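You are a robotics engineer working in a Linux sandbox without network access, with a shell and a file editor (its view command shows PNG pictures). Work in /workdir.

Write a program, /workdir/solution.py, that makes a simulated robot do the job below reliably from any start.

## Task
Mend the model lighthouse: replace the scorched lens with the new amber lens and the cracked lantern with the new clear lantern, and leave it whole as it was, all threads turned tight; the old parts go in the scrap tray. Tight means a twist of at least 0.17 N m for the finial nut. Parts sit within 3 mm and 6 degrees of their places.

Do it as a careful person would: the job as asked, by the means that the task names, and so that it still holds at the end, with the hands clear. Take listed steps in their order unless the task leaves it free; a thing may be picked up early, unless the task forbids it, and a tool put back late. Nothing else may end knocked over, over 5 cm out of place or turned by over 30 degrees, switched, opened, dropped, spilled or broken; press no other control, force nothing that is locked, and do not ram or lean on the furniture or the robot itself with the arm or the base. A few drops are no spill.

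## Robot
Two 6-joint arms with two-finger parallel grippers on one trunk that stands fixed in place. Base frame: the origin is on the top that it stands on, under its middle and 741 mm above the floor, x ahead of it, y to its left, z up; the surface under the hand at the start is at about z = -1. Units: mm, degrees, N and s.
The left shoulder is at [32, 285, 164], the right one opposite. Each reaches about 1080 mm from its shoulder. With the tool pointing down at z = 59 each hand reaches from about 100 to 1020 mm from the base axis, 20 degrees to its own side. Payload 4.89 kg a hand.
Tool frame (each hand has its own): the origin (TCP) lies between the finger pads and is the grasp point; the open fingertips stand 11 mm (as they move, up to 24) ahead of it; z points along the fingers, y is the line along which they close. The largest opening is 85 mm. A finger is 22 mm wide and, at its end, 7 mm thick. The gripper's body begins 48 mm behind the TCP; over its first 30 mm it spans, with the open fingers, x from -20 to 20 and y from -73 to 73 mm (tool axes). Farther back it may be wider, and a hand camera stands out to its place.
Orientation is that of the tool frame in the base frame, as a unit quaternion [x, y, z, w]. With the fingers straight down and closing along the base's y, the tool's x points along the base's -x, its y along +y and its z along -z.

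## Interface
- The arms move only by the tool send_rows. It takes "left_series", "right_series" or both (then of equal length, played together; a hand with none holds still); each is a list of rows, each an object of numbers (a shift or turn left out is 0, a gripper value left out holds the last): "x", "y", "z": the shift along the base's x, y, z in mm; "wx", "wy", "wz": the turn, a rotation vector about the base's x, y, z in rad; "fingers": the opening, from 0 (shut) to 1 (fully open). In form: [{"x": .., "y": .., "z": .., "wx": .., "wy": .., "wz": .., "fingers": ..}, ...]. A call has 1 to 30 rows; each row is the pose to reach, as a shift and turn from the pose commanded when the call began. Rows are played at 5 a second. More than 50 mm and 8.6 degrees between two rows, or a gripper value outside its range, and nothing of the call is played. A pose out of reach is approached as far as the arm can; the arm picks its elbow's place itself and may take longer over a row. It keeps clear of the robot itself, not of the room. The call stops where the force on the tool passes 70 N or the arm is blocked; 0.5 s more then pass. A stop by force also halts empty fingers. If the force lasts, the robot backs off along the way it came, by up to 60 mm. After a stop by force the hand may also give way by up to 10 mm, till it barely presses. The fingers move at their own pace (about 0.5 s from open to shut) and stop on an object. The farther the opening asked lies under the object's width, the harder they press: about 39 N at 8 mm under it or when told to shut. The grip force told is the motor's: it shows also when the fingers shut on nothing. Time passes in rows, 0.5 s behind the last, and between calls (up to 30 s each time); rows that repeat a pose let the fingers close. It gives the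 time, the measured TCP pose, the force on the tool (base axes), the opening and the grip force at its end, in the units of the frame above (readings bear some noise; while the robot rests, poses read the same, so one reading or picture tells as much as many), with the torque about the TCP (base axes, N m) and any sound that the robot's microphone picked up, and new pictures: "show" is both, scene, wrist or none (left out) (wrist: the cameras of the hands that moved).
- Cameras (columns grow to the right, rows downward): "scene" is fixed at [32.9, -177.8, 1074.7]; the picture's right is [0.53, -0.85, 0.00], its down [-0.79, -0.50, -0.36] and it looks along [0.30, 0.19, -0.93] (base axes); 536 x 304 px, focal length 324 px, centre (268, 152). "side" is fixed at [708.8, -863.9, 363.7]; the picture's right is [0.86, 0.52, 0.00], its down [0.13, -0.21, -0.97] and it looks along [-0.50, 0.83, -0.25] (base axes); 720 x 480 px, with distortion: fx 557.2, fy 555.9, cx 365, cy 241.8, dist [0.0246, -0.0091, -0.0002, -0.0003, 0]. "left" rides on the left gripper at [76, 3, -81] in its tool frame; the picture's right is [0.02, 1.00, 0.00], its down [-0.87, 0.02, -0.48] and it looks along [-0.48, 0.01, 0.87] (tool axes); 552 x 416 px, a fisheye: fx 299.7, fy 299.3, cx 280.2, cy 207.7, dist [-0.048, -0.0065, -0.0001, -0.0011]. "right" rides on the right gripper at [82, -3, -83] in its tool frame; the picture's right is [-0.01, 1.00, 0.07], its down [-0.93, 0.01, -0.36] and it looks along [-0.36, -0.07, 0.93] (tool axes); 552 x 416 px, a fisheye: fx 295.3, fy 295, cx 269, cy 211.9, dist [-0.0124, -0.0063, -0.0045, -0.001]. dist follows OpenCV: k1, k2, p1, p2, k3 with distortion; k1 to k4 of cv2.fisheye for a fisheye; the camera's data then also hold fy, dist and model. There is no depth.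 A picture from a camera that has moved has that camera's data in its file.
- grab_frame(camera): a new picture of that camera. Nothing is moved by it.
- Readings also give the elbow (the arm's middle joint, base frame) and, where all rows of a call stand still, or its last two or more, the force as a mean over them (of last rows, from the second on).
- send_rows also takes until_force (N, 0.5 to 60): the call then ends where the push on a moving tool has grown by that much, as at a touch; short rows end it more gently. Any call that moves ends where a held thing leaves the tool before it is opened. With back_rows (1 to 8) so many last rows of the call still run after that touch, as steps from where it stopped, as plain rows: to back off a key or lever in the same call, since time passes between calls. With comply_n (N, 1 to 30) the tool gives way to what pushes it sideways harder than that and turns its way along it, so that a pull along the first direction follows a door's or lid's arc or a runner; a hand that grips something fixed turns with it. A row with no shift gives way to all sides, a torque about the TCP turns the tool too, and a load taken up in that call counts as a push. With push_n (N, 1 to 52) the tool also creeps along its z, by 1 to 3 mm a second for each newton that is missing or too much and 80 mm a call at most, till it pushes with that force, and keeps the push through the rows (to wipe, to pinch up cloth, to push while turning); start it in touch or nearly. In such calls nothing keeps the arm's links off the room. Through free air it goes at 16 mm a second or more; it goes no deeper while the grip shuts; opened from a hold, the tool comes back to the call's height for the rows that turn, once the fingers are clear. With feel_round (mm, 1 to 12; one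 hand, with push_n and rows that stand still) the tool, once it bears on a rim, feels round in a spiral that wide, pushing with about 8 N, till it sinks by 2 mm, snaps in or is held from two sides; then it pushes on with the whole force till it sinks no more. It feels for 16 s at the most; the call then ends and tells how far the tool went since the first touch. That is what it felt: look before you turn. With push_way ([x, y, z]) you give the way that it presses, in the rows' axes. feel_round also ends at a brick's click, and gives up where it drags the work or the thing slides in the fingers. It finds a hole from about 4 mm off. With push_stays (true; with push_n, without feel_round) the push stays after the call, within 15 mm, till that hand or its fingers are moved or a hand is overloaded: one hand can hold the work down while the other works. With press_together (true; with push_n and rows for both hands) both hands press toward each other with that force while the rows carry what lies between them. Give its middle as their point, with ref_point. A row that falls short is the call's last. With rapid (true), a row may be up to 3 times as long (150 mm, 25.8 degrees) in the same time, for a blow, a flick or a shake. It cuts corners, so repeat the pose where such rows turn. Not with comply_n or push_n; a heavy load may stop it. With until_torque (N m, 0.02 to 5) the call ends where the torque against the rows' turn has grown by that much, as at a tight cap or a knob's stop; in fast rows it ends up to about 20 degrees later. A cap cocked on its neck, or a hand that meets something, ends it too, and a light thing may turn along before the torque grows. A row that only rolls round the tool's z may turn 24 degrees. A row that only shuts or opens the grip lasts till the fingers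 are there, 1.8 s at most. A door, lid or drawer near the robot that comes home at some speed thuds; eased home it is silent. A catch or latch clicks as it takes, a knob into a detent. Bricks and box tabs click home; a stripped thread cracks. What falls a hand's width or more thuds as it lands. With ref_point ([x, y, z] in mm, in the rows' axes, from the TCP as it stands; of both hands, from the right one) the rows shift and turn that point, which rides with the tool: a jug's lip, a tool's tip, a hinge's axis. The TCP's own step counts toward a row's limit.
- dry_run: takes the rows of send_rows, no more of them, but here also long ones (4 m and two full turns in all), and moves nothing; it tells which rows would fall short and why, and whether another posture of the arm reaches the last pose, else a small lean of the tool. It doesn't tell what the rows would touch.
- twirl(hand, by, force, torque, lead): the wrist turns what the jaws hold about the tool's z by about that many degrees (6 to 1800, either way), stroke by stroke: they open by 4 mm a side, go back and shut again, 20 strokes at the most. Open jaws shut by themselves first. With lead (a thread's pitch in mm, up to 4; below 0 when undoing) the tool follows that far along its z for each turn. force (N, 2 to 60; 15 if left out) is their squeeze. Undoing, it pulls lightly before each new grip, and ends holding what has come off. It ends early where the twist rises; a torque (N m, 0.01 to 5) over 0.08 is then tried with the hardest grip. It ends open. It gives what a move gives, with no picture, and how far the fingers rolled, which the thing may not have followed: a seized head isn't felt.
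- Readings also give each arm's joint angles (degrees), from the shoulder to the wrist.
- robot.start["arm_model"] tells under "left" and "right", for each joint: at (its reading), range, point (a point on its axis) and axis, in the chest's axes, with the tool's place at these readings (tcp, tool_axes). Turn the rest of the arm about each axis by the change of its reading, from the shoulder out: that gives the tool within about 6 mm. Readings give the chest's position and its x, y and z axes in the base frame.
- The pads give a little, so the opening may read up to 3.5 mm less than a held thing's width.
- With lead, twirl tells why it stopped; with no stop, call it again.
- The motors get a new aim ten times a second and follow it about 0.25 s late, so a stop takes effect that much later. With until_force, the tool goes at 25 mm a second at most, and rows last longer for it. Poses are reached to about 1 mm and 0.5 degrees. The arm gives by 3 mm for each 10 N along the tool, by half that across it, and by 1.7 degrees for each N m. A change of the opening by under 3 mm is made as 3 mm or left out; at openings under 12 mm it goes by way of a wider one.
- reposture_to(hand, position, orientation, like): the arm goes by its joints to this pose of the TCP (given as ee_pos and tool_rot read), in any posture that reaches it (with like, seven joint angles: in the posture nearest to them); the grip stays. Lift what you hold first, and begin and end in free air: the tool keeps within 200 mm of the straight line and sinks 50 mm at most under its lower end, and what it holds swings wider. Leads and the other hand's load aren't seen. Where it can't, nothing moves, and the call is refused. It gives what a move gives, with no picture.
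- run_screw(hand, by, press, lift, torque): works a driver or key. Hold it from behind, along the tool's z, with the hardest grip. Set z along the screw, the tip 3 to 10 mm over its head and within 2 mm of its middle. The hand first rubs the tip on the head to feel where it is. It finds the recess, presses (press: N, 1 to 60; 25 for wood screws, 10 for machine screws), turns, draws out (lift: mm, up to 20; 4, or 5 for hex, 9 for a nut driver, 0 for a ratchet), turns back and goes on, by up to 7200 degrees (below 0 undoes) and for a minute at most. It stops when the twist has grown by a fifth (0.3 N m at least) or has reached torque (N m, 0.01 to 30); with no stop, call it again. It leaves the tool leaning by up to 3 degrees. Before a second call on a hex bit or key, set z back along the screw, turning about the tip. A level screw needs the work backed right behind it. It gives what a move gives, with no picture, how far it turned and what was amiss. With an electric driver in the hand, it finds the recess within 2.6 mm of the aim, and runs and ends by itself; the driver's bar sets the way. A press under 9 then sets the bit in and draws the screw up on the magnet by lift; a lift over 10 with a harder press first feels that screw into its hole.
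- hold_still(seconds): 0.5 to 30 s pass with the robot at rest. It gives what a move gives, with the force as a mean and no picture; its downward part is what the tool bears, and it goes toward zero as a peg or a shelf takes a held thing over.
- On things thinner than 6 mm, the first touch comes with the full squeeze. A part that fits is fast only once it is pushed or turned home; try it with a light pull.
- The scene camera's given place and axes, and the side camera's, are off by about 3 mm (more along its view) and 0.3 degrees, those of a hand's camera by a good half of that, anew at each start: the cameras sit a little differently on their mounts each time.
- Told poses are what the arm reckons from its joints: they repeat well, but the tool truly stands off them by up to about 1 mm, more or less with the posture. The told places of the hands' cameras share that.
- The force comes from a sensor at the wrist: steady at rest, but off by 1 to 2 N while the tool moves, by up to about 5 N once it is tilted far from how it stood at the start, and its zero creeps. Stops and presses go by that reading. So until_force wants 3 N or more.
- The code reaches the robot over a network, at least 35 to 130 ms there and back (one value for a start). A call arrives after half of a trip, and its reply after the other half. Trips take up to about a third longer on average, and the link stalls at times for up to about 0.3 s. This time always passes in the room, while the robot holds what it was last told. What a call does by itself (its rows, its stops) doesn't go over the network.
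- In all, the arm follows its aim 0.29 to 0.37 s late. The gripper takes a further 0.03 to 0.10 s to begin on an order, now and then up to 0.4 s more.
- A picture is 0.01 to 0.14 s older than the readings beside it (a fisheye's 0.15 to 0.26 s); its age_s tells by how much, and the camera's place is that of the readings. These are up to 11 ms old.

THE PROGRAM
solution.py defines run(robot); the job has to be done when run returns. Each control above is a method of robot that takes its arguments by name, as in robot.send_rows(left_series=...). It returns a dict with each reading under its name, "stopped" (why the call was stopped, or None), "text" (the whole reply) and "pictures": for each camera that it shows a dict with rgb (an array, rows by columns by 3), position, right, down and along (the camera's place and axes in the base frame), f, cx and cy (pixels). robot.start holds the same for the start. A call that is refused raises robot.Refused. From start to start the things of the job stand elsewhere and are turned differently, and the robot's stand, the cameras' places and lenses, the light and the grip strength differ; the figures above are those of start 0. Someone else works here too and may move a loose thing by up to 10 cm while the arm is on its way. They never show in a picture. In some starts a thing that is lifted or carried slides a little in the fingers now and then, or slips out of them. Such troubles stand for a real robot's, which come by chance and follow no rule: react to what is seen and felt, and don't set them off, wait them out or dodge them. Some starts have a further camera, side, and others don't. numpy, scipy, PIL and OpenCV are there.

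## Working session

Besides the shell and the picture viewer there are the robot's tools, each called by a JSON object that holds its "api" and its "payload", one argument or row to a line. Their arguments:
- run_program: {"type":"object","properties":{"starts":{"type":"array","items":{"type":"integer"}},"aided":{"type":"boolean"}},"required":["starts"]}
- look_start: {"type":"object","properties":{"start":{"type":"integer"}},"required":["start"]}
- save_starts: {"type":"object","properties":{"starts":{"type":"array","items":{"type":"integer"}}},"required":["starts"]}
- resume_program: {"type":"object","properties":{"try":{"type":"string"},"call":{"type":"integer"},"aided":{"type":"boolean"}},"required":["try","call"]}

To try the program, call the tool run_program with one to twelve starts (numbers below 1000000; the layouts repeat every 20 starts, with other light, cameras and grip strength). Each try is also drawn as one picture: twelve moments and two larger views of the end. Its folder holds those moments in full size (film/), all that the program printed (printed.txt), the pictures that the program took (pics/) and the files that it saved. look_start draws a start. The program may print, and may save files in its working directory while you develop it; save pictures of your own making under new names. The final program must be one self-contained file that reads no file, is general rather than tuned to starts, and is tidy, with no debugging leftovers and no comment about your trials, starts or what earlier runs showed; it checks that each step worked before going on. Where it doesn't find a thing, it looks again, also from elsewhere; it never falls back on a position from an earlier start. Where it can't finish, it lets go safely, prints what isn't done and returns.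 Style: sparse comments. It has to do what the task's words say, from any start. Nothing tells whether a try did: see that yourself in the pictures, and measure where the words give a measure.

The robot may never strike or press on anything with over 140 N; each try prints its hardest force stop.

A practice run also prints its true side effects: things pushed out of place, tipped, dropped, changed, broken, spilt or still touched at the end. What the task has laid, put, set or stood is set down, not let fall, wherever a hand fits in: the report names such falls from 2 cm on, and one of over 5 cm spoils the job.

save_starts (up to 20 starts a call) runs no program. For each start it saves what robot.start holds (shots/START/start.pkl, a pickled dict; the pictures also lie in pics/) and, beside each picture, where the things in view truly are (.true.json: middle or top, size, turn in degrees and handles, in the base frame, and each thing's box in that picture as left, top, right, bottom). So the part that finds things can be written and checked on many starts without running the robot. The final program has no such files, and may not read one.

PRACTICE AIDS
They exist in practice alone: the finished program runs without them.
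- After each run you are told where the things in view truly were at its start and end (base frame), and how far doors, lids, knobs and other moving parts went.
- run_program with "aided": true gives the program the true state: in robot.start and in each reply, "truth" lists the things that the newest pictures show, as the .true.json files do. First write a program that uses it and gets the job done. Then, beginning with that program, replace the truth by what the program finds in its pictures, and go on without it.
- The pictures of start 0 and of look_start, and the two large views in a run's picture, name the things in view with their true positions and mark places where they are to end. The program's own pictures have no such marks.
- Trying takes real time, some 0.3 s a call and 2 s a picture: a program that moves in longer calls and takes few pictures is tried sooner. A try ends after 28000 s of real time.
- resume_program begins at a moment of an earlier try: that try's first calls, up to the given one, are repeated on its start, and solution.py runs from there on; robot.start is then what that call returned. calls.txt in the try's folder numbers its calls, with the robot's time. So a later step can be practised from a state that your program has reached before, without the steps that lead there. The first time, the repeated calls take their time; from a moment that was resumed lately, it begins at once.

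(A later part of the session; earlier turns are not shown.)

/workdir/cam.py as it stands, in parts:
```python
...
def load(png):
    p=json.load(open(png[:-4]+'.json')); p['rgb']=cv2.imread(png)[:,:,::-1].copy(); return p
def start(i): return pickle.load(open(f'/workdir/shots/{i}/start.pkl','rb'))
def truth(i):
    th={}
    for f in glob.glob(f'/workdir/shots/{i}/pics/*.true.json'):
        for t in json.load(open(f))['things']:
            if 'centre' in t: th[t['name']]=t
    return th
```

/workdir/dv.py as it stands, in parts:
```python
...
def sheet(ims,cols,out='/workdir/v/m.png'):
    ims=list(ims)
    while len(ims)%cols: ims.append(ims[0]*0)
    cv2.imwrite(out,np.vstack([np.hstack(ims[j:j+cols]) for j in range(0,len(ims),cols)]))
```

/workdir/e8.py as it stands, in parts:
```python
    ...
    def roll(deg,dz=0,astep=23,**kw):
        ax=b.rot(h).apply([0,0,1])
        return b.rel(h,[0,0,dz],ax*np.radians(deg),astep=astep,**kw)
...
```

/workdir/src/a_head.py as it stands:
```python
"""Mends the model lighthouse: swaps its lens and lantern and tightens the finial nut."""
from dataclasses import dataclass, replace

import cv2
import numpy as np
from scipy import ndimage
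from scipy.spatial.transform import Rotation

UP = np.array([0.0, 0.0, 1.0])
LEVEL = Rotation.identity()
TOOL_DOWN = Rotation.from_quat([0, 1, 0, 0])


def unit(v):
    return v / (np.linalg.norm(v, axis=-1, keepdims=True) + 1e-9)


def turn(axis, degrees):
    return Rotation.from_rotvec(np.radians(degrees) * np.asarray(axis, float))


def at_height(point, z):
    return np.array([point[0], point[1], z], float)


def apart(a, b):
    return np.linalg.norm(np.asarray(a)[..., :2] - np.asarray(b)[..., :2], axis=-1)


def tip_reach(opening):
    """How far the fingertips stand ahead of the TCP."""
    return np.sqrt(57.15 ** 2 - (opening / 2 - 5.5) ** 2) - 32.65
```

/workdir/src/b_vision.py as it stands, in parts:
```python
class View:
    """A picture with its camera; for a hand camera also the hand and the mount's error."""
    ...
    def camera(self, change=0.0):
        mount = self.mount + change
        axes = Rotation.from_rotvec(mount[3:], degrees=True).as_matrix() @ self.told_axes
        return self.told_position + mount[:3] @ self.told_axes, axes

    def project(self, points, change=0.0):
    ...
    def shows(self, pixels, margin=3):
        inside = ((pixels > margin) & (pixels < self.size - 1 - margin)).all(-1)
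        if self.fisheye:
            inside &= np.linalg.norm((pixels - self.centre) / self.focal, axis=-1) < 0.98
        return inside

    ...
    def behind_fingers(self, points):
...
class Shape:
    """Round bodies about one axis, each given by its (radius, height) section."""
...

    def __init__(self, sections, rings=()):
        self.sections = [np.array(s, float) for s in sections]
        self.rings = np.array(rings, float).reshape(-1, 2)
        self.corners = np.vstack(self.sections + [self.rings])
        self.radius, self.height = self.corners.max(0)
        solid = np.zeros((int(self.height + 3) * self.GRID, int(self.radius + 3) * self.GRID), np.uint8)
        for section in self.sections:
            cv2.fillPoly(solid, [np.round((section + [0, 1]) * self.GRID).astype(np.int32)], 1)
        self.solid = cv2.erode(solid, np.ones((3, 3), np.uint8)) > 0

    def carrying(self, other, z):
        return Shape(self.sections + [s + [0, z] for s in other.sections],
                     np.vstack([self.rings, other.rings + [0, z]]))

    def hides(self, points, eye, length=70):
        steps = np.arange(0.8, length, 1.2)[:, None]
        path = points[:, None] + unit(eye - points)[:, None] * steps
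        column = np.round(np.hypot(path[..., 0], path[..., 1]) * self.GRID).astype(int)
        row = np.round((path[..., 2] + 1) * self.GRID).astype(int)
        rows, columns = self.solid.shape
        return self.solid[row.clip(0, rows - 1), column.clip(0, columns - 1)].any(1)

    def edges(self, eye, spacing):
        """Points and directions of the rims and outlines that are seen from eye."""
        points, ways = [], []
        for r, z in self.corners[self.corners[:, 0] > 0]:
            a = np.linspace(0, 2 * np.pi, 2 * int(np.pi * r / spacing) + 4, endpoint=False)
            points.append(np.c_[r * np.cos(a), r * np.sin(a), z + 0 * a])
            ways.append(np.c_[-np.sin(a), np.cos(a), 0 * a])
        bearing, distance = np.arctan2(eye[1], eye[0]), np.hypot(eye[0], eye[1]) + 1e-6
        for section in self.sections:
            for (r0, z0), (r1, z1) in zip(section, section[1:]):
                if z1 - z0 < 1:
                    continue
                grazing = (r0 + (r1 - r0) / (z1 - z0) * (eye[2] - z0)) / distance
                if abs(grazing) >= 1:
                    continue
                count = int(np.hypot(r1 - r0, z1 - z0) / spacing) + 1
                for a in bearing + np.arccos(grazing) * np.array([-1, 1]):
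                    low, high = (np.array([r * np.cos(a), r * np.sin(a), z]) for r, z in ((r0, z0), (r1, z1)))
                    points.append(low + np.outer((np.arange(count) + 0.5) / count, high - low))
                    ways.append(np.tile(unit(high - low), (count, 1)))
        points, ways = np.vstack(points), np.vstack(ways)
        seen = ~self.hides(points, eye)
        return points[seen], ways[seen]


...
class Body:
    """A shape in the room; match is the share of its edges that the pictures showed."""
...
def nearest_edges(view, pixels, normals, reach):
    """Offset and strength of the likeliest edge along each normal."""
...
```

```bash
cd /workdir && for f in base.py dv.py t1.py e10.py cam.py mont.py; do echo "#### $f"; cat $f; done; ls runs runs/018_start1; nproc; free -g
```

```text
#### base.py
import numpy as np, cv2, json, pickle
from scipy.spatial.transform import Rotation as Rot
DOWN=Rot.from_quat([0,1,0,0])
def down(yaw=0,pitch=0):
    return Rot.from_euler('z',yaw,degrees=True)*Rot.from_euler('y',-pitch,degrees=True)*DOWN
class Bot:
    def __init__(s,robot):
        s.r=robot; s.last=robot.start; s.th={}; s.note(robot.start)
    def note(s,r):
        s.last=r
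        for t in r.get('truth') or []:
            if isinstance(t,dict) and 'centre' in t: s.th[t['name']]=t
        return r
    def pos(s,h): return np.array(s.last[h+'_ee_pos'])
    def rot(s,h): return Rot.from_quat(s.last[h+'_tool_rot'])
    def show(s,h,tag=''):
        r=s.last
        print(tag,'t',r['clock'],'p',r[h+'_ee_pos'],'yaw %.1f'%(s.rot(h)*DOWN.inv()).as_euler('zyx',degrees=True)[0],'F',r[h+'_ft_force'],'T',r[h+'_torque'],'w',r[h+'_width'],'g',r[h+'_grip_force'],'j7',r[h+'_joint angles'][6],'stop',str(r['stopped'])[:90],
          {k:v for k,v in r.items() if not k.startswith(('left','right','chest','stopped')) and k not in('text','clock','stopped','pictures','truth','arm_model')})
    def rel(s,h,d=(0,0,0),w=(0,0,0),width=None,step=45,astep=8,hold=0,**kw):
        d=np.array(d,float); w=np.array(w,float)
        n=int(max(1,np.ceil(np.linalg.norm(d)/step),np.ceil(np.degrees(np.linalg.norm(w))/astep)))
        n=min(n,30-hold)
        rows=[]
        for k in list(range(1,n+1))+[n]*hold:
            row=dict(zip(['x','y','z','wx','wy','wz'],map(float,np.r_[d,w]*k/n)))
            if width is not None: row['fingers']=float(width/85)
            rows.append(row)
        return s.note(s.r.send_rows(**{h+'_series':rows},**kw))
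    def go(s,h,p,R=None,**kw):
        w=(R*s.rot(h).inv()).as_rotvec() if R is not None else np.zeros(3)
        return s.rel(h,np.array(p)-s.pos(h),w,**kw)
    def pic(s,c):
        r=s.r.grab_frame(camera=c)
        for t in r.get('truth') or []:
            if isinstance(t,dict) and 'centre' in t: s.th[t['name']]=t
        return r['pictures'][c]
    def tell(s,*names):
        for n in names:
            t=s.th.get(n)
            if t: print('    ',n,t['centre'],t['size'],'yaw',t['yaw'],'tilt',t['tilt'],t['foot_top_z'])
#### dv.py
import glob,cam
for f in sorted(glob.glob('/workdir/src/*.py')): exec(compile(open(f).read(),f,'exec'))
def draw(view,bodies,k=4,size=100,centre=None,text=''):
    c=view.project(bodies[0].middle) if centre is None else np.array(centre,float)
    M=np.array([[k,0,k*(size/2-c[0])],[0,k,k*(size/2-c[1])]])
    im=cv2.warpAffine(view.rgb[:,:,::-1].copy(),M,(int(size*k),int(size*k)),flags=cv2.INTER_CUBIC)
    for b in bodies:
        _,px,n,_=b.outline(view)
        if not len(px): continue
        o,s=nearest_edges(view,px,n,1.5)
        for p,ok in zip(px,(abs(o)<.8)&(s>4)):
            cv2.circle(im,tuple(int(round(v)) for v in M@np.r_[p,1]),1,(0,255,0) if ok else (255,0,255),-1)
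    cv2.putText(im,text,(3,14),0,0.45,(0,255,255),1)
    return im
def sheet(ims,cols,out='/workdir/v/m.png'):
    ims=list(ims)
    while len(ims)%cols: ims.append(ims[0]*0)
    cv2.imwrite(out,np.vstack([np.hstack(ims[j:j+cols]) for j in range(0,len(ims),cols)]))
#### t1.py
from dv import *
np.set_printoptions(precision=2,suppress=True,linewidth=150)
s=cam.start(1); c0=cam.Cam(s['pictures']['right']); R0=Rotation.from_quat(s['right_tool_rot']).as_matrix()
mount=np.zeros(6)
def V(run,n,w=85):
    p=cam.load(glob.glob(f'runs/{run:03d}*/pics/{n:03d}_right.png')[0]); c=cam.Cam(p)
    D=c.R.T@c0.R
    return View(p,(c.pos+D@(s['right_ee_pos']-c0.pos),Rotation.from_matrix(D@R0),w),mount)
if __name__=='__main__':
    vs=[V(2,n) for n in (21,23,25,30,32)]+[V(4,55,25),V(6,72,75)]
    top=ROOF.carrying(NUT,20.7)
    b=Body(top,np.array([367,7,130.]),1.0)
    for v in vs: q=slide(b,v,8); print(q.foot,q.match)
    b,m=fit(b,vs,(5,5,5,0,0,3),(2,2,2,.2,.2,.2),(8,6,4,3,2,1.5,1.5)); mount+=m; print(b.foot,b.scale,b.match,mount)
    ims=[draw(vs[i],[b],3,130) for i in (1,2)]
    for shape,foot,views,k in [(GALLERY,[367,7,89],[V(8,144),V(8,146),V(8,151),V(8,163,24)],3),(LENS,[345,239,0],[V(8,157,40),V(8,155,40)],4),(LANTERN,[333,170,0],[V(8,155,40),V(8,157,40),V(8,144)],3),(NUT,[239,-70,-4],[V(7,67,45),V(7,90,75),V(7,86,54),V(8,148)],5),(OLD_LANTERN,[328,-286,0],[V(7,111,65),V(8,140,40)],3)]:
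        q=slide(Body(shape,np.array(foot,float),1.0),views[0],5); q,_=fit(q,views,(3,3,3,0,0,3)); print(q.foot,q.scale,q.match); ims.append(draw(views[0],[q],k,390/k))
        if shape is GALLERY: ims.append(draw(views[1],[q],2,195))
    sheet(ims,4)
#### e10.py
def run(robot):
    b=Bot(robot); h='right'; D={}
    def snap(name):
        p=b.pic(h); D.setdefault(name,[]).append((p,b.last[h+'_ee_pos'],b.last[h+'_tool_rot'],b.last[h+'_width']))
    def tour(name,c,dz,yaws,tilt):
        c=np.array(c,float); b.go(h,[c[0],c[1],230],down(),width=85)
        for y in yaws:
            b.go(h,c+[0,0,dz],down(y)); snap(name)
        b.go(h,c+[0,0,dz+50],down(tilt)); snap(name)
        R=down(tilt,30); b.go(h,c+[0,0,dz]-R.apply([0,0,25]),R); snap(name)
        b.go(h,[c[0],c[1],230],down())
    b.go(h,[b.pos(h)[0],b.pos(h)[1],240],down())
    tour('gallery',[367,7,162],5,[-90,0,90,175],90)
    tour('lens',[345,239,26],30,[0,60,120,175],90)
    tour('lantern',[333,170,37],15,[0,-60,-100],0)
    tour('roof',[239,22,17],20,[0,-90],0)
    tour('nut',[239,-70,21],15,[0,60,100],0)
    tour('oldlantern',[328,-285,37],15,[0,-60,60],60)
    pickle.dump(D,open('geo.pkl','wb'))
#### cam.py
import numpy as np, cv2, json, pickle, glob
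class Cam:
    def __init__(s,p):
        s.rgb=p.get('rgb'); s.pos=np.array(p['position'],float)
        R=np.array([p['right'],p['down'],p['along']],float)
        u,_,vt=np.linalg.svd(R); s.R=u@vt
        s.f=np.array([p['f'],p.get('fy',p['f'])]); s.c=np.array([p['cx'],p['cy']],float)
        s.d=np.array(p.get('dist',[0]*5),float); s.fish=p.get('model')=='fisheye'
    def proj(s,P):
        P=np.asarray(P,float); q=(P-s.pos)@s.R.T
        if s.fish:
            r=np.hypot(q[...,0],q[...,1])+1e-9; t=np.arctan2(r,q[...,2]); t2=t*t
            k=t*(1+t2*(s.d[0]+t2*(s.d[1]+t2*(s.d[2]+t2*s.d[3]))))/r
            return q[...,:2]*k[...,None]*s.f+s.c
        x=q[...,:2]/q[...,2:]; r2=(x*x).sum(-1,keepdims=True)
        return x*(1+s.d[0]*r2+s.d[1]*r2*r2)*s.f+s.c
    def ray(s,uv):
        x=(np.asarray(uv,float)-s.c)/s.f; rd=np.linalg.norm(x,axis=-1,keepdims=True)+1e-9
        t=rd.copy()
        for _ in range(8):
            t2=t*t
            t=rd/(1+t2*(s.d[0]+t2*(s.d[1]+(t2*(s.d[2]+t2*s.d[3]) if s.fish else 0))))
        if not s.fish: t=np.arctan(t)
        return np.concatenate([x/rd*np.sin(t),np.cos(t)],-1)@s.R
    def on_z(s,uv,z):
        d=s.ray(uv); return s.pos+d*((z-s.pos[2])/d[...,2:])
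def load(png):
    p=json.load(open(png[:-4]+'.json')); p['rgb']=cv2.imread(png)[:,:,::-1].copy(); return p
def start(i): return pickle.load(open(f'/workdir/shots/{i}/start.pkl','rb'))
def truth(i):
    th={}
    for f in glob.glob(f'/workdir/shots/{i}/pics/*.true.json'):
        for t in json.load(open(f))['things']:
            if 'centre' in t: th[t['name']]=t
    return th
#### mont.py
import sys,cv2,numpy as np,os
out,cols,scale=sys.argv[1],int(sys.argv[2]),float(sys.argv[3])
ims=[]
for f in sys.argv[4:]:
    im=cv2.imread(f); im=cv2.resize(im,(int(552*scale),int(416*scale)),interpolation=cv2.INTER_CUBIC if scale>1 else cv2.INTER_AREA)
    cv2.putText(im,f.split('/')[1][:14]+' '+os.path.basename(f)[:-4],(3,14),0,0.45,(0,255,255),1); ims.append(im)
while len(ims)%cols: ims.append(ims[0]*0)
cv2.imwrite(out,np.vstack([np.hstack(ims[j:j+cols]) for j in range(0,len(ims),cols)]))
runs:
002_start1
003_start1
004_start1
005_start1
006_start1
007_start1
008_start1
009_start1
010_start1
011_start1
012_start1
014_start6
016_start9
017_start9
018_start1

runs/018_start1:
calls.txt
film
film.png
geo.pkl
pics
printed.txt
solution.py
2
               total        used        free      shared  buff/cache   available
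Mem:               3           0           3           0           0           3
Swap:              0           0           0
```

```bash
cd /workdir && cat > t2.py <<'EOF'
from dv import *
import pickle
np.set_printoptions(precision=2,suppress=True,linewidth=150)
D=pickle.load(open('runs/018_start1/geo.pkl','rb'))
mount=np.array([1.95,-2.7,0.27,-0.07,-0.03,0.12])
VS={k:[View(p,(np.array(e),Rotation.from_quat(q),w),mount) for p,e,q,w in v] for k,v in D.items()}
def crop(view,P,size=130,k=3):
    c=view.project(np.array(P,float))
    M=np.array([[k,0,k*(size/2-c[0])],[0,k,k*(size/2-c[1])]])
    return cv2.warpAffine(view.rgb[:,:,::-1].copy(),M,(int(size*k),int(size*k)),flags=cv2.INTER_CUBIC)
if __name__=='__main__':
    ims=[crop(VS['gallery'][i],[367,7,110],200,2) for i in (0,1,4,5)]+[crop(VS['lens'][i],[345,239,13],100,4) for i in (0,2,4,5)]+[crop(VS['lantern'][i],[333,170,18],200,2) for i in (0,1,3,4)]
    sheet(ims,4)
    ims=[crop(VS['roof'][i],[239,22,6],200,2) for i in (0,1,2,3)]+[crop(VS['nut'][i],[239,-70,8],100,4) for i in (0,1,3,4)]+[crop(VS['oldlantern'][i],[328,-285,18],200,2) for i in (0,1,3,4)]
    sheet(ims,4,'v/m2.png')
EOF
python3 t2.py
```

```text
(no output)
```

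View /workdir/v/m.png

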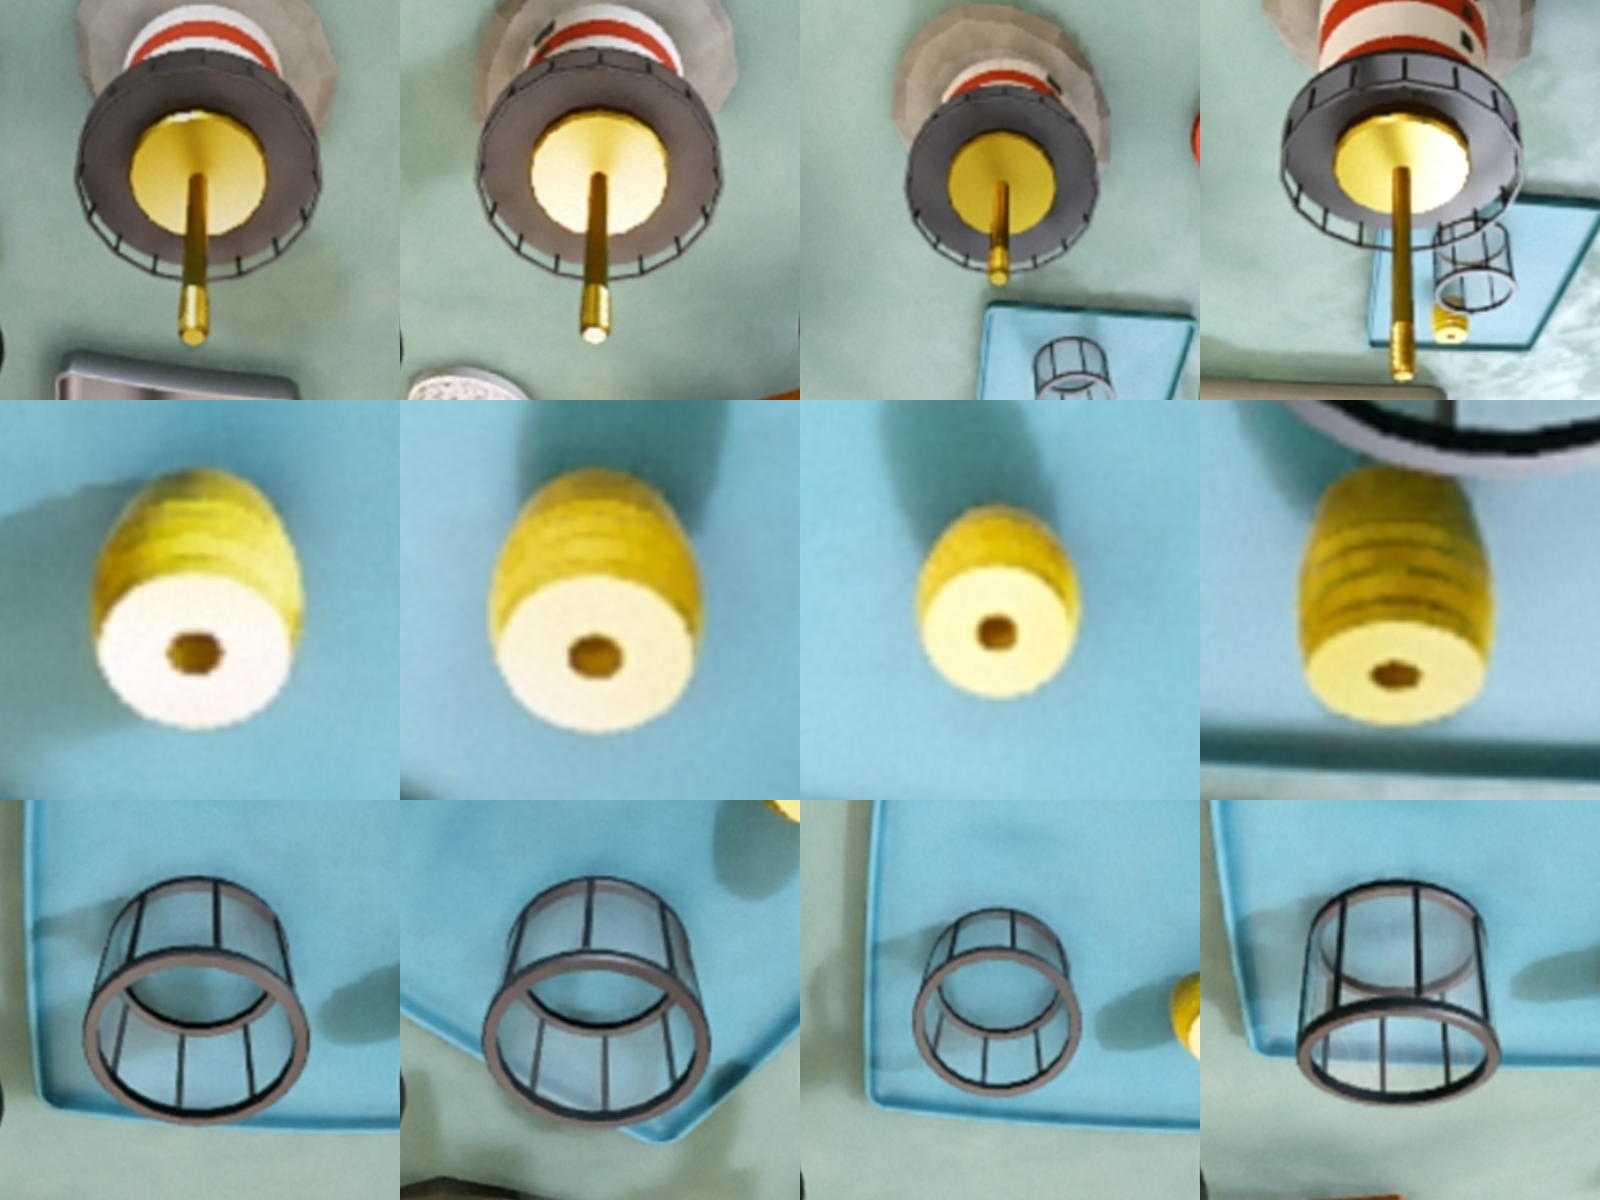

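View /workdir/v/m2.png

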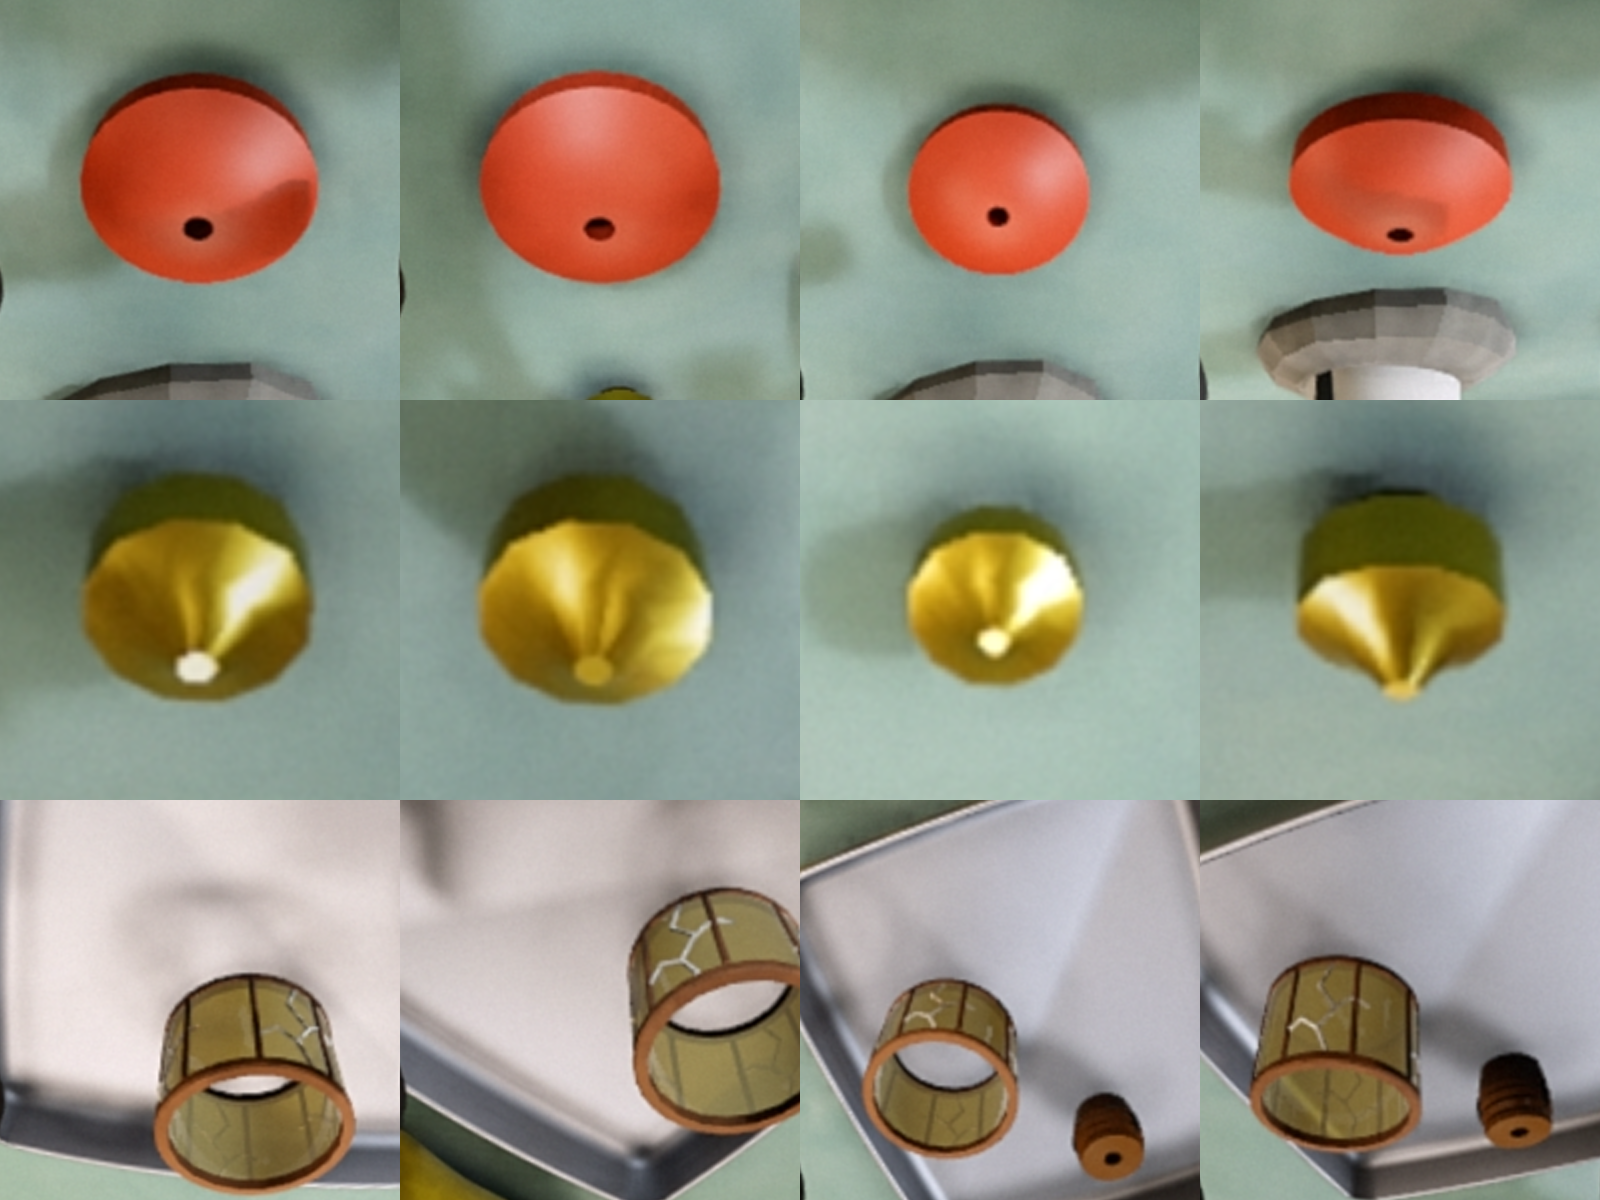

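```bash
cd /workdir && cat > t3.py <<'EOF'
from t2 import *
from scipy.optimize import least_squares
# joint fit: mount(6), per-object xy, per-circle r,z
OB={'gallery':([366.6,7.2,89],[(18.9,9.7),(19.9,8.5),(35.5,13.5),(1.8,73),(35.5,3)]),
    'lens':([345,239,0],[(10.5,26),(3,26),(10.5,0)]),
    'lantern':([333,170,0],[(23.5,37.5),(20.3,37.5),(23.5,0),(20.3,35.3),(20.3,0),(20.3,2.2),(23.5,35.3)]),
    'roof':([239,22,-4],[(27.5,0),(27.5,8.3),(3.2,20.7)]),
    'nut':([239,-70,-4],[(12.7,15.5),(12.7,6),(2,24.8)]),
    'oldlantern':([357,-274,0],[(23.5,37.5),(20.3,37.5),(23.5,0),(20.3,0)])}
SH={'gallery':GALLERY,'lens':LENS,'lantern':LANTERN,'roof':ROOF,'nut':NUT,'oldlantern':OLD_LANTERN}
x=list(mount); idx={}
for k,(f,cs) in OB.items():
    idx[k]=len(x); x+=f[:2]
    for c in cs: x+=list(c)
x=np.array(x,float); x0=x.copy(); mount0=mount.copy()
A=np.linspace(0,2*np.pi,72,endpoint=False)
def ring(x,k,j):
    i=idx[k]; r,z=x[i+2+2*j:i+4+2*j]
    return np.c_[x[i]+r*np.cos(A),x[i+1]+r*np.sin(A),OB[k][0][2]+z+0*A]
for k in OB:
    b=Body(SH[k],np.array(OB[k][0],float),1.0); b,_=fit(b,VS[k],(3,3,3,0,0,0),reaches=(6,4,3,2,1.5)); x[idx[k]:idx[k]+2]=b.foot[:2]; print(k,b.foot,b.match)
for reach in (2.5,2,1.5,1.5,1,1,1):
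    obs=[]
    for k,(f,cs) in OB.items():
        for j,c in enumerate(cs):
            P=ring(x,k,j)
            # visibility from the guessed shape, using the nearest guessed corner
            cc=SH[k].corners[np.argmin(np.linalg.norm(SH[k].corners-c,axis=1))]
            if np.linalg.norm(cc-c)>2: cc=np.array(c)
            own=np.c_[cc[0]*np.cos(A),cc[0]*np.sin(A),cc[1]+0*A]
            for v in VS[k]:
                ch=x[:6]-mount0
                px=v.project(P,ch); t=unit(np.roll(px,-1,0)-np.roll(px,1,0)); n=t[:,::-1]*[1,-1]
                ok=v.shows(px)&~v.behind_fingers(P)&~SH[k].hides(own,v.camera()[0]-np.r_[x[idx[k]:idx[k]+2],f[2]])
                o,s=nearest_edges(v,px,n,reach); ok&=s>5
                if c[0]<5: ok&=np.arange(72)%4==0
                obs.append((k,j,v,ok,(px+n*o[:,None])[ok],n[ok]))
    def res(x):
        out=[((v.project(ring(x,k,j)[ok],x[:6]-mount0)-p)*n).sum(1) for k,j,v,ok,p,n in obs]
        return np.concatenate(out+[x[:3]/2,x[3:6]/0.15,(x-x0)[6:]/3])
    r=least_squares(res,x,loss='cauchy',f_scale=.5); x=r.x
    print(reach,np.median(abs(r.fun)),x[:6])
for k,(f,cs) in OB.items():
    i=idx[k]; print(k,x[i:i+2],[tuple(np.round(x[i+2+2*j:i+4+2*j],2).tolist()) for j in range(len(cs))])
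EOF
python3 t3.py; grep -n "lantern" runs/008_start1/printed.txt | head -20
```

```text
gallery [366.73   7.19  88.61] 0.5192964673042297
lens [345.52 238.78  -0.98] 0.5200977921485901
lantern [332.6  169.34  -0.52] 0.5783156752586365
roof [239.13  21.68  -3.96] 0.6223987936973572
nut [239.49 -70.22  -4.64] 0.5681768655776978
oldlantern [ 356.59 -273.9    -0.71] 0.8124901056289673
2.5 0.3082818290021765 [ 1.62 -2.53  0.71 -0.07 -0.17  0.54]
2 0.3037605959471871 [ 1.53 -2.57  0.79 -0.08 -0.2   0.58]
1.5 0.2981480474978895 [ 1.5  -2.5   0.84 -0.1  -0.21  0.58]
1.5 0.2963469147436111 [ 1.5  -2.47  0.87 -0.11 -0.21  0.58]
1 0.280569875890855 [ 1.45 -2.41  0.93 -0.13 -0.23  0.6 ]
1 0.28332178897076465 [ 1.42 -2.38  0.98 -0.14 -0.24  0.62]
1 0.27573142093858066 [ 1.4  -2.35  1.03 -0.15 -0.24  0.62]
gallery [366.54   6.88] [(18.76, 10.23), (19.64, 8.4), (34.12, 13.05), (1.96, 73.29), (35.55, 2.46)]
lens [345.02 238.94] [(10.93, 25.1), (3.05, 25.05), (10.89, -0.57)]
lantern [332.8  169.43] [(23.6, 36.23), (20.46, 36.77), (23.6, 0.2), (20.35, 33.62), (20.24, -0.2), (20.52, 2.77), (23.53, 34.01)]
roof [239.24  21.89] [(27.19, -0.27), (27.49, 8.29), (3.05, 20.21)]
nut [239.28 -70.1 ] [(12.5, 15.23), (12.58, 5.73), (1.94, 24.31)]
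oldlantern [ 356.28 -273.43] [(23.39, 36.33), (20.37, 36.71), (23.68, 0.21), (20.4, -0.45)]
```

```bash
cd /workdir && python3 -c "
import cam,pprint
s=cam.start(1); pprint.pprint(s['arm_model'],width=200,compact=True); print([k for k in s]); print({k:v for k,v in s['pictures']['right'].items() if k!='rgb'})
print(cam.truth(1).keys()); print(cam.truth(1)[list(cam.truth(1))[0]])
import numpy as np
for h in ('left','right'):
  P=np.array([cam.start(i)[h+'_ee_pos'] for i in range(20)]); print(P.min(0),P.max(0))
  J=np.array([cam.start(i)[h+'_joint angles'] for i in range(20)]); print(J.min(0),J.max(0))
"; cat e7.py; echo; cat e9.py; tail -30 runs/012_start1/printed.txt | cut -c1-260
```

```text
{'left': {'at': [8.36, -1.31, 0.01, 92.33, 91.01, 90.0, 8.37],
          'axis': [[0.0, 0.0, -1.0], [0.1453, 0.9894, 0.0], [0.0, 0.0, 0.0], [0.1453, 0.9894, 0.0], [-0.1453, -0.9894, 0.0], [0.9894, -0.1453, -0.0003], [0.0002, -0.0001, 1.0]],
          'point': [[60.0, 420.0, 0.0], [39.9, 283.5, 0.0], [39.9, 283.5, 0.0], [49.4, 414.5, 424.9], [437.1, 357.5, 417.9], [418.7, 231.9, 417.9], [517.6, 217.3, 317.9]],
          'range': [[-170.0, 170.0], [-95.0, 112.0], [0.0, 0.0], [2.0, 164.0], [-66.0, 273.0], [-170.0, 170.0], [-175.0, 175.0]],
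          'slides': [False, False, False, False, False, False, False],
          'tcp': [517.6, 217.4, 175.9],
          'tool_axes': [[-1.0, -0.0003, 0.0002], [-0.0003, 1.0, 0.0001], [-0.0002, 0.0001, -1.0]]},
 'right': {'at': [10.7, 1.08, 0.0, 92.12, 93.2, 90.0, 10.69],
           'axis': [[0.0, 0.0, 1.0], [-0.1856, 0.9826, 0.0], [0.0, 0.0, 0.0], [-0.1856, 0.9826, 0.0], [0.1856, -0.9826, 0.0], [-0.9826, -0.1856, -0.0001], [0.0, 0.0001, -1.0]],
           'point': [[60.0, -420.0, 0.0], [34.4, -284.4, 0.0], [34.4, -284.4, 0.0], [66.5, -411.6, 425.0], [451.1, -339.0, 403.1], [427.6, -214.2, 403.1], [525.8, -195.6, 303.1]],
           'range': [[-170.0, 170.0], [-95.0, 112.0], [0.0, 0.0], [2.0, 164.0], [-66.0, 273.0], [-170.0, 170.0], [-175.0, 175.0]],
           'slides': [False, False, False, False, False, False, False],
           'tcp': [525.8, -195.6, 161.1],
           'tool_axes': [[-1.0, -0.0001, 0.0], [-0.0001, 1.0, 0.0001], [0.0, 0.0001, -1.0]]}}
['stopped', 'text', 'clock', 'left_ee_pos', 'left_tool_rot', 'left_ft_force', 'left_torque', 'left_width', 'left_grip_force', 'left_joint angles', 'left_elbow', 'right_ee_pos', 'right_tool_rot', 'right_ft_force', 'right_torque', 'right_width', 'right_grip_force', 'right_joint angles', 'right_elbow', 'chest position', 'chest axes', 'pictures', 'arm_model']
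{'position': array([ 448.1, -192.3,  406.5]), 'right': array([0.0082, 0.9972, 0.0738]), 'down': array([ 0.9306, -0.0346,  0.3645]), 'along': array([ 0.366 ,  0.0657, -0.9283]), 'f': 299.9, 'cx': 281.7, 'cy': 209.5, 'fy': 299.5, 'dist': array([-0.0153, -0.0154,  0.0001, -0.0008]), 'model': 'fisheye', 'age_s': 0.244}
dict_keys(['lighthouse tower', 'amber lens', 'clear lantern', 'lantern roof', 'finial nut', 'cracked lantern', 'book', 'pen pot', 'red t-shirt', 'scrap tray', 'spares tray', 'shirt basket', 'polishing cloth'])
{'name': 'lighthouse tower', 'centre': [367.0, 8.0, 79.0], 'size': [124.0, 104.0, 166.0], 'yaw': -49.0, 'tilt': 0, 'foot_top_z': [-4.0, 162.0], 'box': [95, -26, 198, 68]}
[440.   57.4 306.8] [635.4 510.8 405.3]
[-24.9 -18.6   0.   71.6  81.   89.8 -24.9] [ 23.5  15.    0.  111.2  92.9  90.2  23.5]
[ 447.2 -457.2  322. ] [645.2 -50.6 426.5]
[-22.9 -10.5   0.   70.3  78.   89.9 -22.9] [ 24.1  15.7   0.  101.7  93.2  90.   24.1]
def run(robot):
    b=Bot(robot); h='right'
    def roll(deg,dz=0,astep=23,**kw):
        ax=b.rot(h).apply([0,0,1])
        return b.rel(h,[0,0,dz],ax*np.radians(deg),astep=astep,**kw)
    def st(tag):
        b.show(h,tag); b.pic(h); n=b.th['finial nut']; t=b.th['lighthouse tower']; print('     nut',n['centre'],n['yaw'],n['tilt'],'tower',t['centre'],t['yaw'],'roof',b.th['lantern roof']['yaw'])
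    try:
        roll(100,-0.3,until_torque=0.15); st('shifted')
    except robot.Refused as e: print('refused',e)
    roll(170,push_n=3,until_torque=0.15); st('push')
    for k in range(10):
        b.rel(h,width=36); roll(-300); b.rel(h,width=0)
        r=roll(300,push_n=3,until_torque=0.15) if k%2 else roll(300,until_torque=0.15)
        st('stroke')
        if r['stopped']: break
    print(r['text'][-400:])

def run(robot):
    b=Bot(robot)
    def grid(h,yaw,sg):
        print(h,'yaw',yaw,'y=150..420 step 30 *',sg)
        for x in [150,180,210,240,270]:
            line=''
            for y in range(150,421,30):
                p=b.pos(h); rows=[dict(zip('xyz',map(float,np.array(q)-p)),wz=float(np.radians(yaw))) for q in ([330,0,260],[x,y*sg,220],[x,y*sg,25])]
                t=robot.dry_run(**{h+'_series':rows})['text']
                line+=' .' if 'short' not in t else ' A' if 'other arm' in t else ' B' if 'body' in t else ' J'
            print(x,line)
    b.go('left',[380,240,500]); b.go('left',[20,240,520],down(-60)); print(b.last['left_joint angles'],b.last['left_ee_pos'],b.last['left_elbow'])
    for yaw in (0,90,180): grid('right',yaw,1)
    for yaw in (-90,140): grid('right',yaw,-1)
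    b.go('right',[380,-240,500]); b.go('right',[20,-240,520],down(60)); print(b.last['right_joint angles'],b.last['right_ee_pos'])
    b.pic('side'); b.pic('scene')
undo 378.8 [365.9, 7.1, 172.9] [-1.4, -3.8, 20.1] [0.19, 0.43, 0.0] 24.9 -166.3   nut [367.0, 7.0, 163.0] -143.0 0 tower [367.0, 8.0] -89.0 []
do 380.6 [366.0, 7.3, 172.8] [-2.2, -3.8, 19.2] [0.22, 0.12, 0.03] 24.9 -156.4   nut [367.0, 7.0, 163.0] -153.0 0 tower [367.0, 8.0] -89.0 []
do 382.4 [365.9, 7.3, 172.8] [-3.0, -2.7, 19.8] [-0.04, 0.03, 0.05] 24.9 -146.3   nut [367.0, 7.0, 163.0] -163.0 0 tower [367.0, 8.0] -89.0 []
do 384.2 [365.9, 7.4, 172.8] [-2.4, -2.7, 19.4] [-0.05, 0.14, 0.03] 24.9 -136.4   nut [367.0, 7.0, 163.0] -172.0 0 tower [367.0, 8.0] -89.0 []
do 386.0 [366.0, 7.5, 172.7] [-2.2, -2.6, 19.4] [-0.1, 0.2, 0.03] 24.9 -126.2   nut [367.0, 7.0, 163.0] 177.0 0 tower [367.0, 8.0] -89.0 []
do 387.8 [366.0, 7.6, 172.7] [-2.7, -2.9, 19.4] [-0.1, 0.15, 0.03] 24.9 -116.3   nut [367.0, 8.0, 163.0] 168.0 0 tower [367.0, 8.0] -89.0 []
do 389.6 [366.1, 7.7, 172.7] [-2.6, -2.2, 19.8] [-0.4, 0.24, 0.03] 24.9 -105.8   nut [367.0, 7.0, 163.0] 157.0 0 tower [367.0, 8.0] -89.0 []
do 391.3 [366.1, 7.8, 172.7] [-2.6, -2.6, 19.2] [-0.37, 0.25, 0.04] 24.9 -96.1   nut [367.0, 8.0, 163.0] 148.0 0 tower [367.0, 8.0] -89.0 []
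do 393.1 [366.2, 7.8, 172.6] [-2.7, -2.0, 18.8] [-0.39, 0.2, 0.04] 24.9 -86.1   nut [367.0, 8.0, 163.0] 137.0 0 tower [367.0, 8.0] -89.0 []
do 394.9 [366.3, 7.9, 172.5] [-2.6, -2.4, 19.4] [-0.38, 0.33, 0.13] 24.9 -76.3   nut [367.0, 8.0, 163.0] 127.0 0 tower [367.0, 8.0] -89.0 []
do 396.7 [366.1, 7.9, 172.5] [-1.8, -2.7, 19.0] [-0.27, 0.4, 0.39] 24.9 -66.5   nut [367.0, 8.0, 163.0] 118.0 0 tower [367.0, 8.0] -89.0 []
do 398.5 [366.5, 7.8, 172.3] [-1.2, -1.9, 18.6] [-0.1, 0.3, 0.57] 25.2 -56.8   nut [367.0, 7.0, 163.0] 110.0 0 tower [368.0, 8.0] -97.0 []
do 400.3 [366.4, 8.1, 172.2] [-0.6, -1.6, 19.2] [0.02, 0.34, 0.55] 25.2 -47.0   nut [367.0, 8.0, 163.0] 102.0 0 tower [368.0, 8.0] -106.0 []
do 402.1 [366.0, 7.9, 172.1] [-1.9, -1.6, 22.1] [-0.09, 0.37, 0.58] 25.2 -36.9   nut [366.0, 8.0, 163.0] 92.0 0 tower [367.0, 8.0] -115.0 []
do 403.8 [366.3, 7.7, 172.1] [-0.5, 0.3, 19.1] [-0.1, 0.31, 0.57] 25.2 -26.8   nut [367.0, 7.0, 163.0] 82.0 0 tower [367.0, 7.0] -125.0 []
do 405.6 [366.9, 7.8, 171.9] [1.7, -0.6, 18.8] [-0.09, 0.17, 0.51] 25.2 -16.9   nut [367.0, 8.0, 163.0] 73.0 0 tower [368.0, 7.0] -135.0 []
do 407.4 [366.5, 8.2, 171.8] [-0.7, -1.5, 18.9] [0.01, 0.23, 0.55] 25.2 -7.3   nut [367.0, 8.0, 163.0] 64.0 0 tower [367.0, 8.0] -144.0 []
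do 409.2 [366.6, 8.1, 171.8] [-0.7, 0.7, 18.9] [-0.09, 0.13, 0.52] 25.2 3.2   nut [367.0, 8.0, 163.0] 53.0 0 tower [367.0, 8.0] -154.0 []
do 410.9 [366.0, 8.0, 171.8] [-2.9, -3.1, 21.9] [0.16, 0.18, 0.48] 25.2 13.2   nut [366.0, 8.0, 163.0] 44.0 0 tower [367.0, 8.0] -164.0 []
do 412.7 [366.9, 8.1, 171.9] [-0.7, 1.0, 18.8] [-0.11, 0.06, 0.53] 25.2 23.0   nut [367.0, 8.0, 163.0] 34.0 0 tower [368.0, 8.0] -173.0 []
do 414.5 [366.5, 7.9, 171.7] [-1.8, -2.4, 19.9] [-0.05, 0.12, 0.48] 25.2 33.1   nut [367.0, 8.0, 163.0] 25.0 0 tower [367.0, 7.0] 177.0 []
do 416.3 [366.6, 8.1, 171.7] [-1.5, 0.0, 21.7] [-0.18, 0.17, 0.57] 25.2 43.0   nut [367.0, 8.0, 163.0] 15.0 0 tower [367.0, 7.0] 168.0 []
do 418.1 [367.1, 8.6, 171.7] [-0.4, 1.9, 20.7] [-0.31, -0.03, 0.51] 25.2 53.1   nut [367.0, 9.0, 163.0] 5.0 0 tower [367.0, 8.0] 158.0 []
th: 25.2
right_grip_force: 69.0
right_joint angles: [40.2, 7.6, 0.0, 108.6, 116.9, 91.1, 53.1]
right_elbow: [98.1, -378.1, 585.0]
right joints allow a turn about the tool's z of: [120.0, -230.0]
chest position: [-0.2, 0.0, 164.0]
chest axes: [[1.0, 0.0, 0.0003], [0.0, 1.0, 0.0], [-0.0003, 0.0, 1.0]]
```

```bash
cd /workdir && cat > src/c_shapes.py <<'EOF'
def tube(inner, outer, low, high):
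    return [(inner, low), (outer, low), (outer, high), (inner, high)]


ROOF = Shape([[(3.1, 0), (27.4, 0), (27.4, 8.4), (7.0, 20.5), (3.1, 20.5)]], smooth=[(7.0, 20.5)])
NUT = Shape([[(0, 0), (6.5, 0), (6.5, 5.8), (12.55, 5.8), (12.55, 15.4), (5, 20), (1.95, 24.5), (0, 24.5)]],
            smooth=[(5, 20)])
LENS = Shape([[(3.05, 0), (10.9, 0), (12.3, 9), (12.3, 16.6), (10.9, 25.6), (3.05, 25.6)]],
             smooth=[(12.3, 9), (12.3, 16.6)])
OLD_LANTERN = Shape([tube(20.4, 23.55, 0, 37)])
LANTERN = Shape([tube(20.4, 23.55, 0, 2.8), tube(20.4, 23.55, 34.2, 37)])
GALLERY = Shape([[(0, 0), (35.6, 0), (35.6, 3), (19.7, 3), (19.7, 8.5), (18.8, 10.3), (2.7, 10.3), (2.7, 72),
                  (1.95, 73.3), (0, 73.3)]], rings=[(34.1, 13.1)], smooth=[(2.7, 72)])


EOF
python3 - <<'EOF'
s=open('/workdir/src/b_vision.py').read()
s=s.replace('''    def __init__(self, sections, rings=()):
        self.sections = [np.array(s, float) for s in sections]
        self.rings = np.array(rings, float).reshape(-1, 2)
        self.corners = np.vstack(self.sections + [self.rings])
        self.radius, self.height = self.corners.max(0)
''','''    def __init__(self, sections, rings=(), smooth=()):
        self.sections = [np.array(s, float) for s in sections]
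        self.rims = np.array([c for s in sections for c in s if c[0] and c not in smooth] + list(rings), float)
        self.radius, self.height = np.vstack(self.sections).max(0)
''')
s=s.replace('''        return Shape(self.sections + [s + [0, z] for s in other.sections],
                     np.vstack([self.rings, other.rings + [0, z]]))
''','''        both = Shape([s.tolist() for s in self.sections] + [(s + [0, z]).tolist() for s in other.sections])
        both.rims = np.vstack([self.rims, other.rims + [0, z]])
        return both
''')
s=s.replace("for r, z in self.corners[self.corners[:, 0] > 0]:","for r, z in self.rims:")
open('/workdir/src/b_vision.py','w').write(s)
s=open('/workdir/src/a_head.py').read()
s=s.replace('''def at_height''','''def pointing(yaw, pitch=0.0):
    """The tool pointing down, turned by yaw and leaned by pitch about its closing line."""
    return turn(UP, yaw) * turn([0, 1, 0], -pitch) * TOOL_DOWN


def at_height''')
open('/workdir/src/a_head.py','w').write(s)
EOF
cat > src/e_arm.py <<'EOF'
class Trouble(Exception):
    """A step did not work."""


class Arm:
    WRIST_RANGE = 168

    def __init__(self, robot, name):
        self.robot, self.name, self.reading = robot, name, robot.start
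        self.side = 1 if name == "left" else -1
        self.base = np.add(robot.start["chest position"], robot.start["arm_model"][name]["point"][0])
        self.mount = np.zeros(6)
        self.calibrated = False

    def read(self, what):
        return np.array(self.reading[f"{self.name}_{what}"], float)

    @property
    def tcp(self):
        return self.read("ee_pos")

    @property
    def rotation(self):
        return Rotation.from_quat(self.read("tool_rot"))

    @property
    def opening(self):
        return float(self.read("width"))

    @property
    def push(self):
        return self.read("ft_force")[2]

    @property
    def twist(self):
        return self.read("torque")[2]

    @property
    def angles(self):
        """Yaw (unwrapped by the joints), pitch and roll of the tool."""
        joints = self.read("joint angles")
        rough = self.side * (joints[6] - joints[0])
        yaw, roll, pitch = (self.rotation * TOOL_DOWN.inv()).as_euler("ZXY", degrees=True)
        return np.array([rough + (yaw - rough + 180) % 360 - 180, -pitch, roll])

    @property
    def yaw(self):
        return self.angles[0]

    def middle_yaw(self, point):
        """The yaw at a point with the last joint in the middle of its range."""
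        x, y = (point - self.base)[:2]
        return np.degrees(np.arctan2(y, x) + self.side * np.arcsin(min(134 / np.hypot(x, y), 1)))

    def nearest_yaw(self, point, yaw):
        middle = self.middle_yaw(point)
        return np.clip(yaw, middle - self.WRIST_RANGE, middle + self.WRIST_RANGE)

    def rows(self, poses, opening=None):
        rows, last = [], np.zeros(3)
        for position, rotation in poses:
            spin = (rotation * self.rotation.inv()).as_rotvec()
            last = spin - 2 * np.pi * unit(spin) if spin @ last < -1 else spin
            row = dict(zip(("x", "y", "z", "wx", "wy", "wz"), np.r_[position - self.tcp, last].tolist()))
            rows.append(row if opening is None else dict(row, fingers=min(opening / 85, 1)))
        return {f"{self.name}_series": rows}

    def send(self, poses, opening=None, **stops):
        self.reading = self.robot.send_rows(**self.rows(poses, opening), **stops)
        return bool(self.reading["stopped"])

    def reaches(self, poses):
        return "would fall short" not in self.robot.dry_run(**self.rows(poses))["text"]

    def glide(self, position, yaw=None, pitch=0.0, opening=None, step=40, **stops):
        """Goes straight to a pose; tells whether something stopped it."""
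        goal = np.array([self.yaw if yaw is None else yaw, pitch, 0])
        count = int(max(np.linalg.norm(position - self.tcp) / step, np.linalg.norm(goal - self.angles) / 8)) + 1
        for left in range(count, 0, -30):
            start, angles, poses = self.tcp, self.angles, []
            for share in np.arange(1, min(left, 30) + 1) / left:
                a = angles + share * (goal - angles)
                rotation = Rotation.from_euler("ZXY", [a[0], a[2], -a[1]], degrees=True) * TOOL_DOWN
                poses.append((start + share * (position - start), rotation))
            if self.send(poses, opening, **stops) or np.linalg.norm(self.tcp - poses[-1][0]) > 8:
                return True
        return False

    def go(self, position, yaw=None, pitch=0.0, opening=None, step=40):
        if self.glide(np.asarray(position, float), yaw, pitch, opening, step):
            raise Trouble(f"the {self.name} arm did not get to {np.round(position)}")

    def shift(self, by, step=20, **stops):
        """Moves without turning; tells whether something stopped it."""
        count = min(int(np.linalg.norm(by) / step) + 1, 30)
        return self.send([(self.tcp + by * (k + 1) / count, self.rotation) for k in range(count)], **stops)

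    def settle(self, position, rotation, tolerance=0.25):
        """Takes out what is left of the error across the level."""
        for gain in (1.0, 0.8, 0.7, 0.6, 0.5):
            miss = (rotation * self.rotation.inv()).as_rotvec()
            if apart(position, self.tcp) < tolerance and np.degrees(np.linalg.norm(miss[:2])) < 0.3:
                break
            shift = at_height(position - self.tcp, 0)
            self.send([(self.tcp + gain * shift, Rotation.from_rotvec(gain * at_height(miss, 0)) * self.rotation)])

    def roll(self, degrees, rise=0.0, step=23, **stops):
        """Turns about the tool's axis, clockwise from above if positive."""
        count = min(int(abs(degrees) / step) + 1, 30)
        shares = np.arange(1, count + 1) / count
        return self.send([(self.tcp + s * rise * UP, self.rotation * turn(UP, s * degrees)) for s in shares], **stops)

    def fingers(self, opening):
        self.send([(self.tcp, self.rotation)], opening)
        return self.opening

    def look(self):
        picture = self.robot.grab_frame(camera=self.name)["pictures"][self.name]
        return View(picture, (self.tcp, self.rotation, self.opening), self.mount)

    def retire(self):
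        self.go(at_height(self.tcp, max(self.tcp[2], 350)))
        self.go([380, 240 * self.side, 500], 0)
        self.go([20, 240 * self.side, 520], -60 * self.side)

    def come_out(self):
        self.go([380, 240 * self.side, 500], 0)


EOF
cat > c1.py <<'EOF'
import pickle
def run(robot):
    L,R=Arm(robot,'left'),Arm(robot,'right'); D={}; T={}
    def snap(name,cam='right'):
        r=robot.grab_frame(camera=cam)
        for t in r.get('truth') or []:
            if isinstance(t,dict) and 'centre' in t: T[t['name']]=t
        D.setdefault(name,[]).append((r['pictures'][cam],R.tcp,R.read('tool_rot'),R.opening))
    L.retire()
    for y in (-220,0,220):
        R.go([310,y,450],0); snap('look')
    snap('scene','scene')
    print('yaw',R.angles,R.middle_yaw(R.tcp),R.read('joint angles'))
    c=np.array(T['finial nut']['centre'])
    R.go(c+[0,0,110],0); snap('tower')
    D['truth']=T
    pickle.dump(D,open('look.pkl','wb'))
EOF
cat src/*.py c1.py > solution.py
```

```text
(no output)
```

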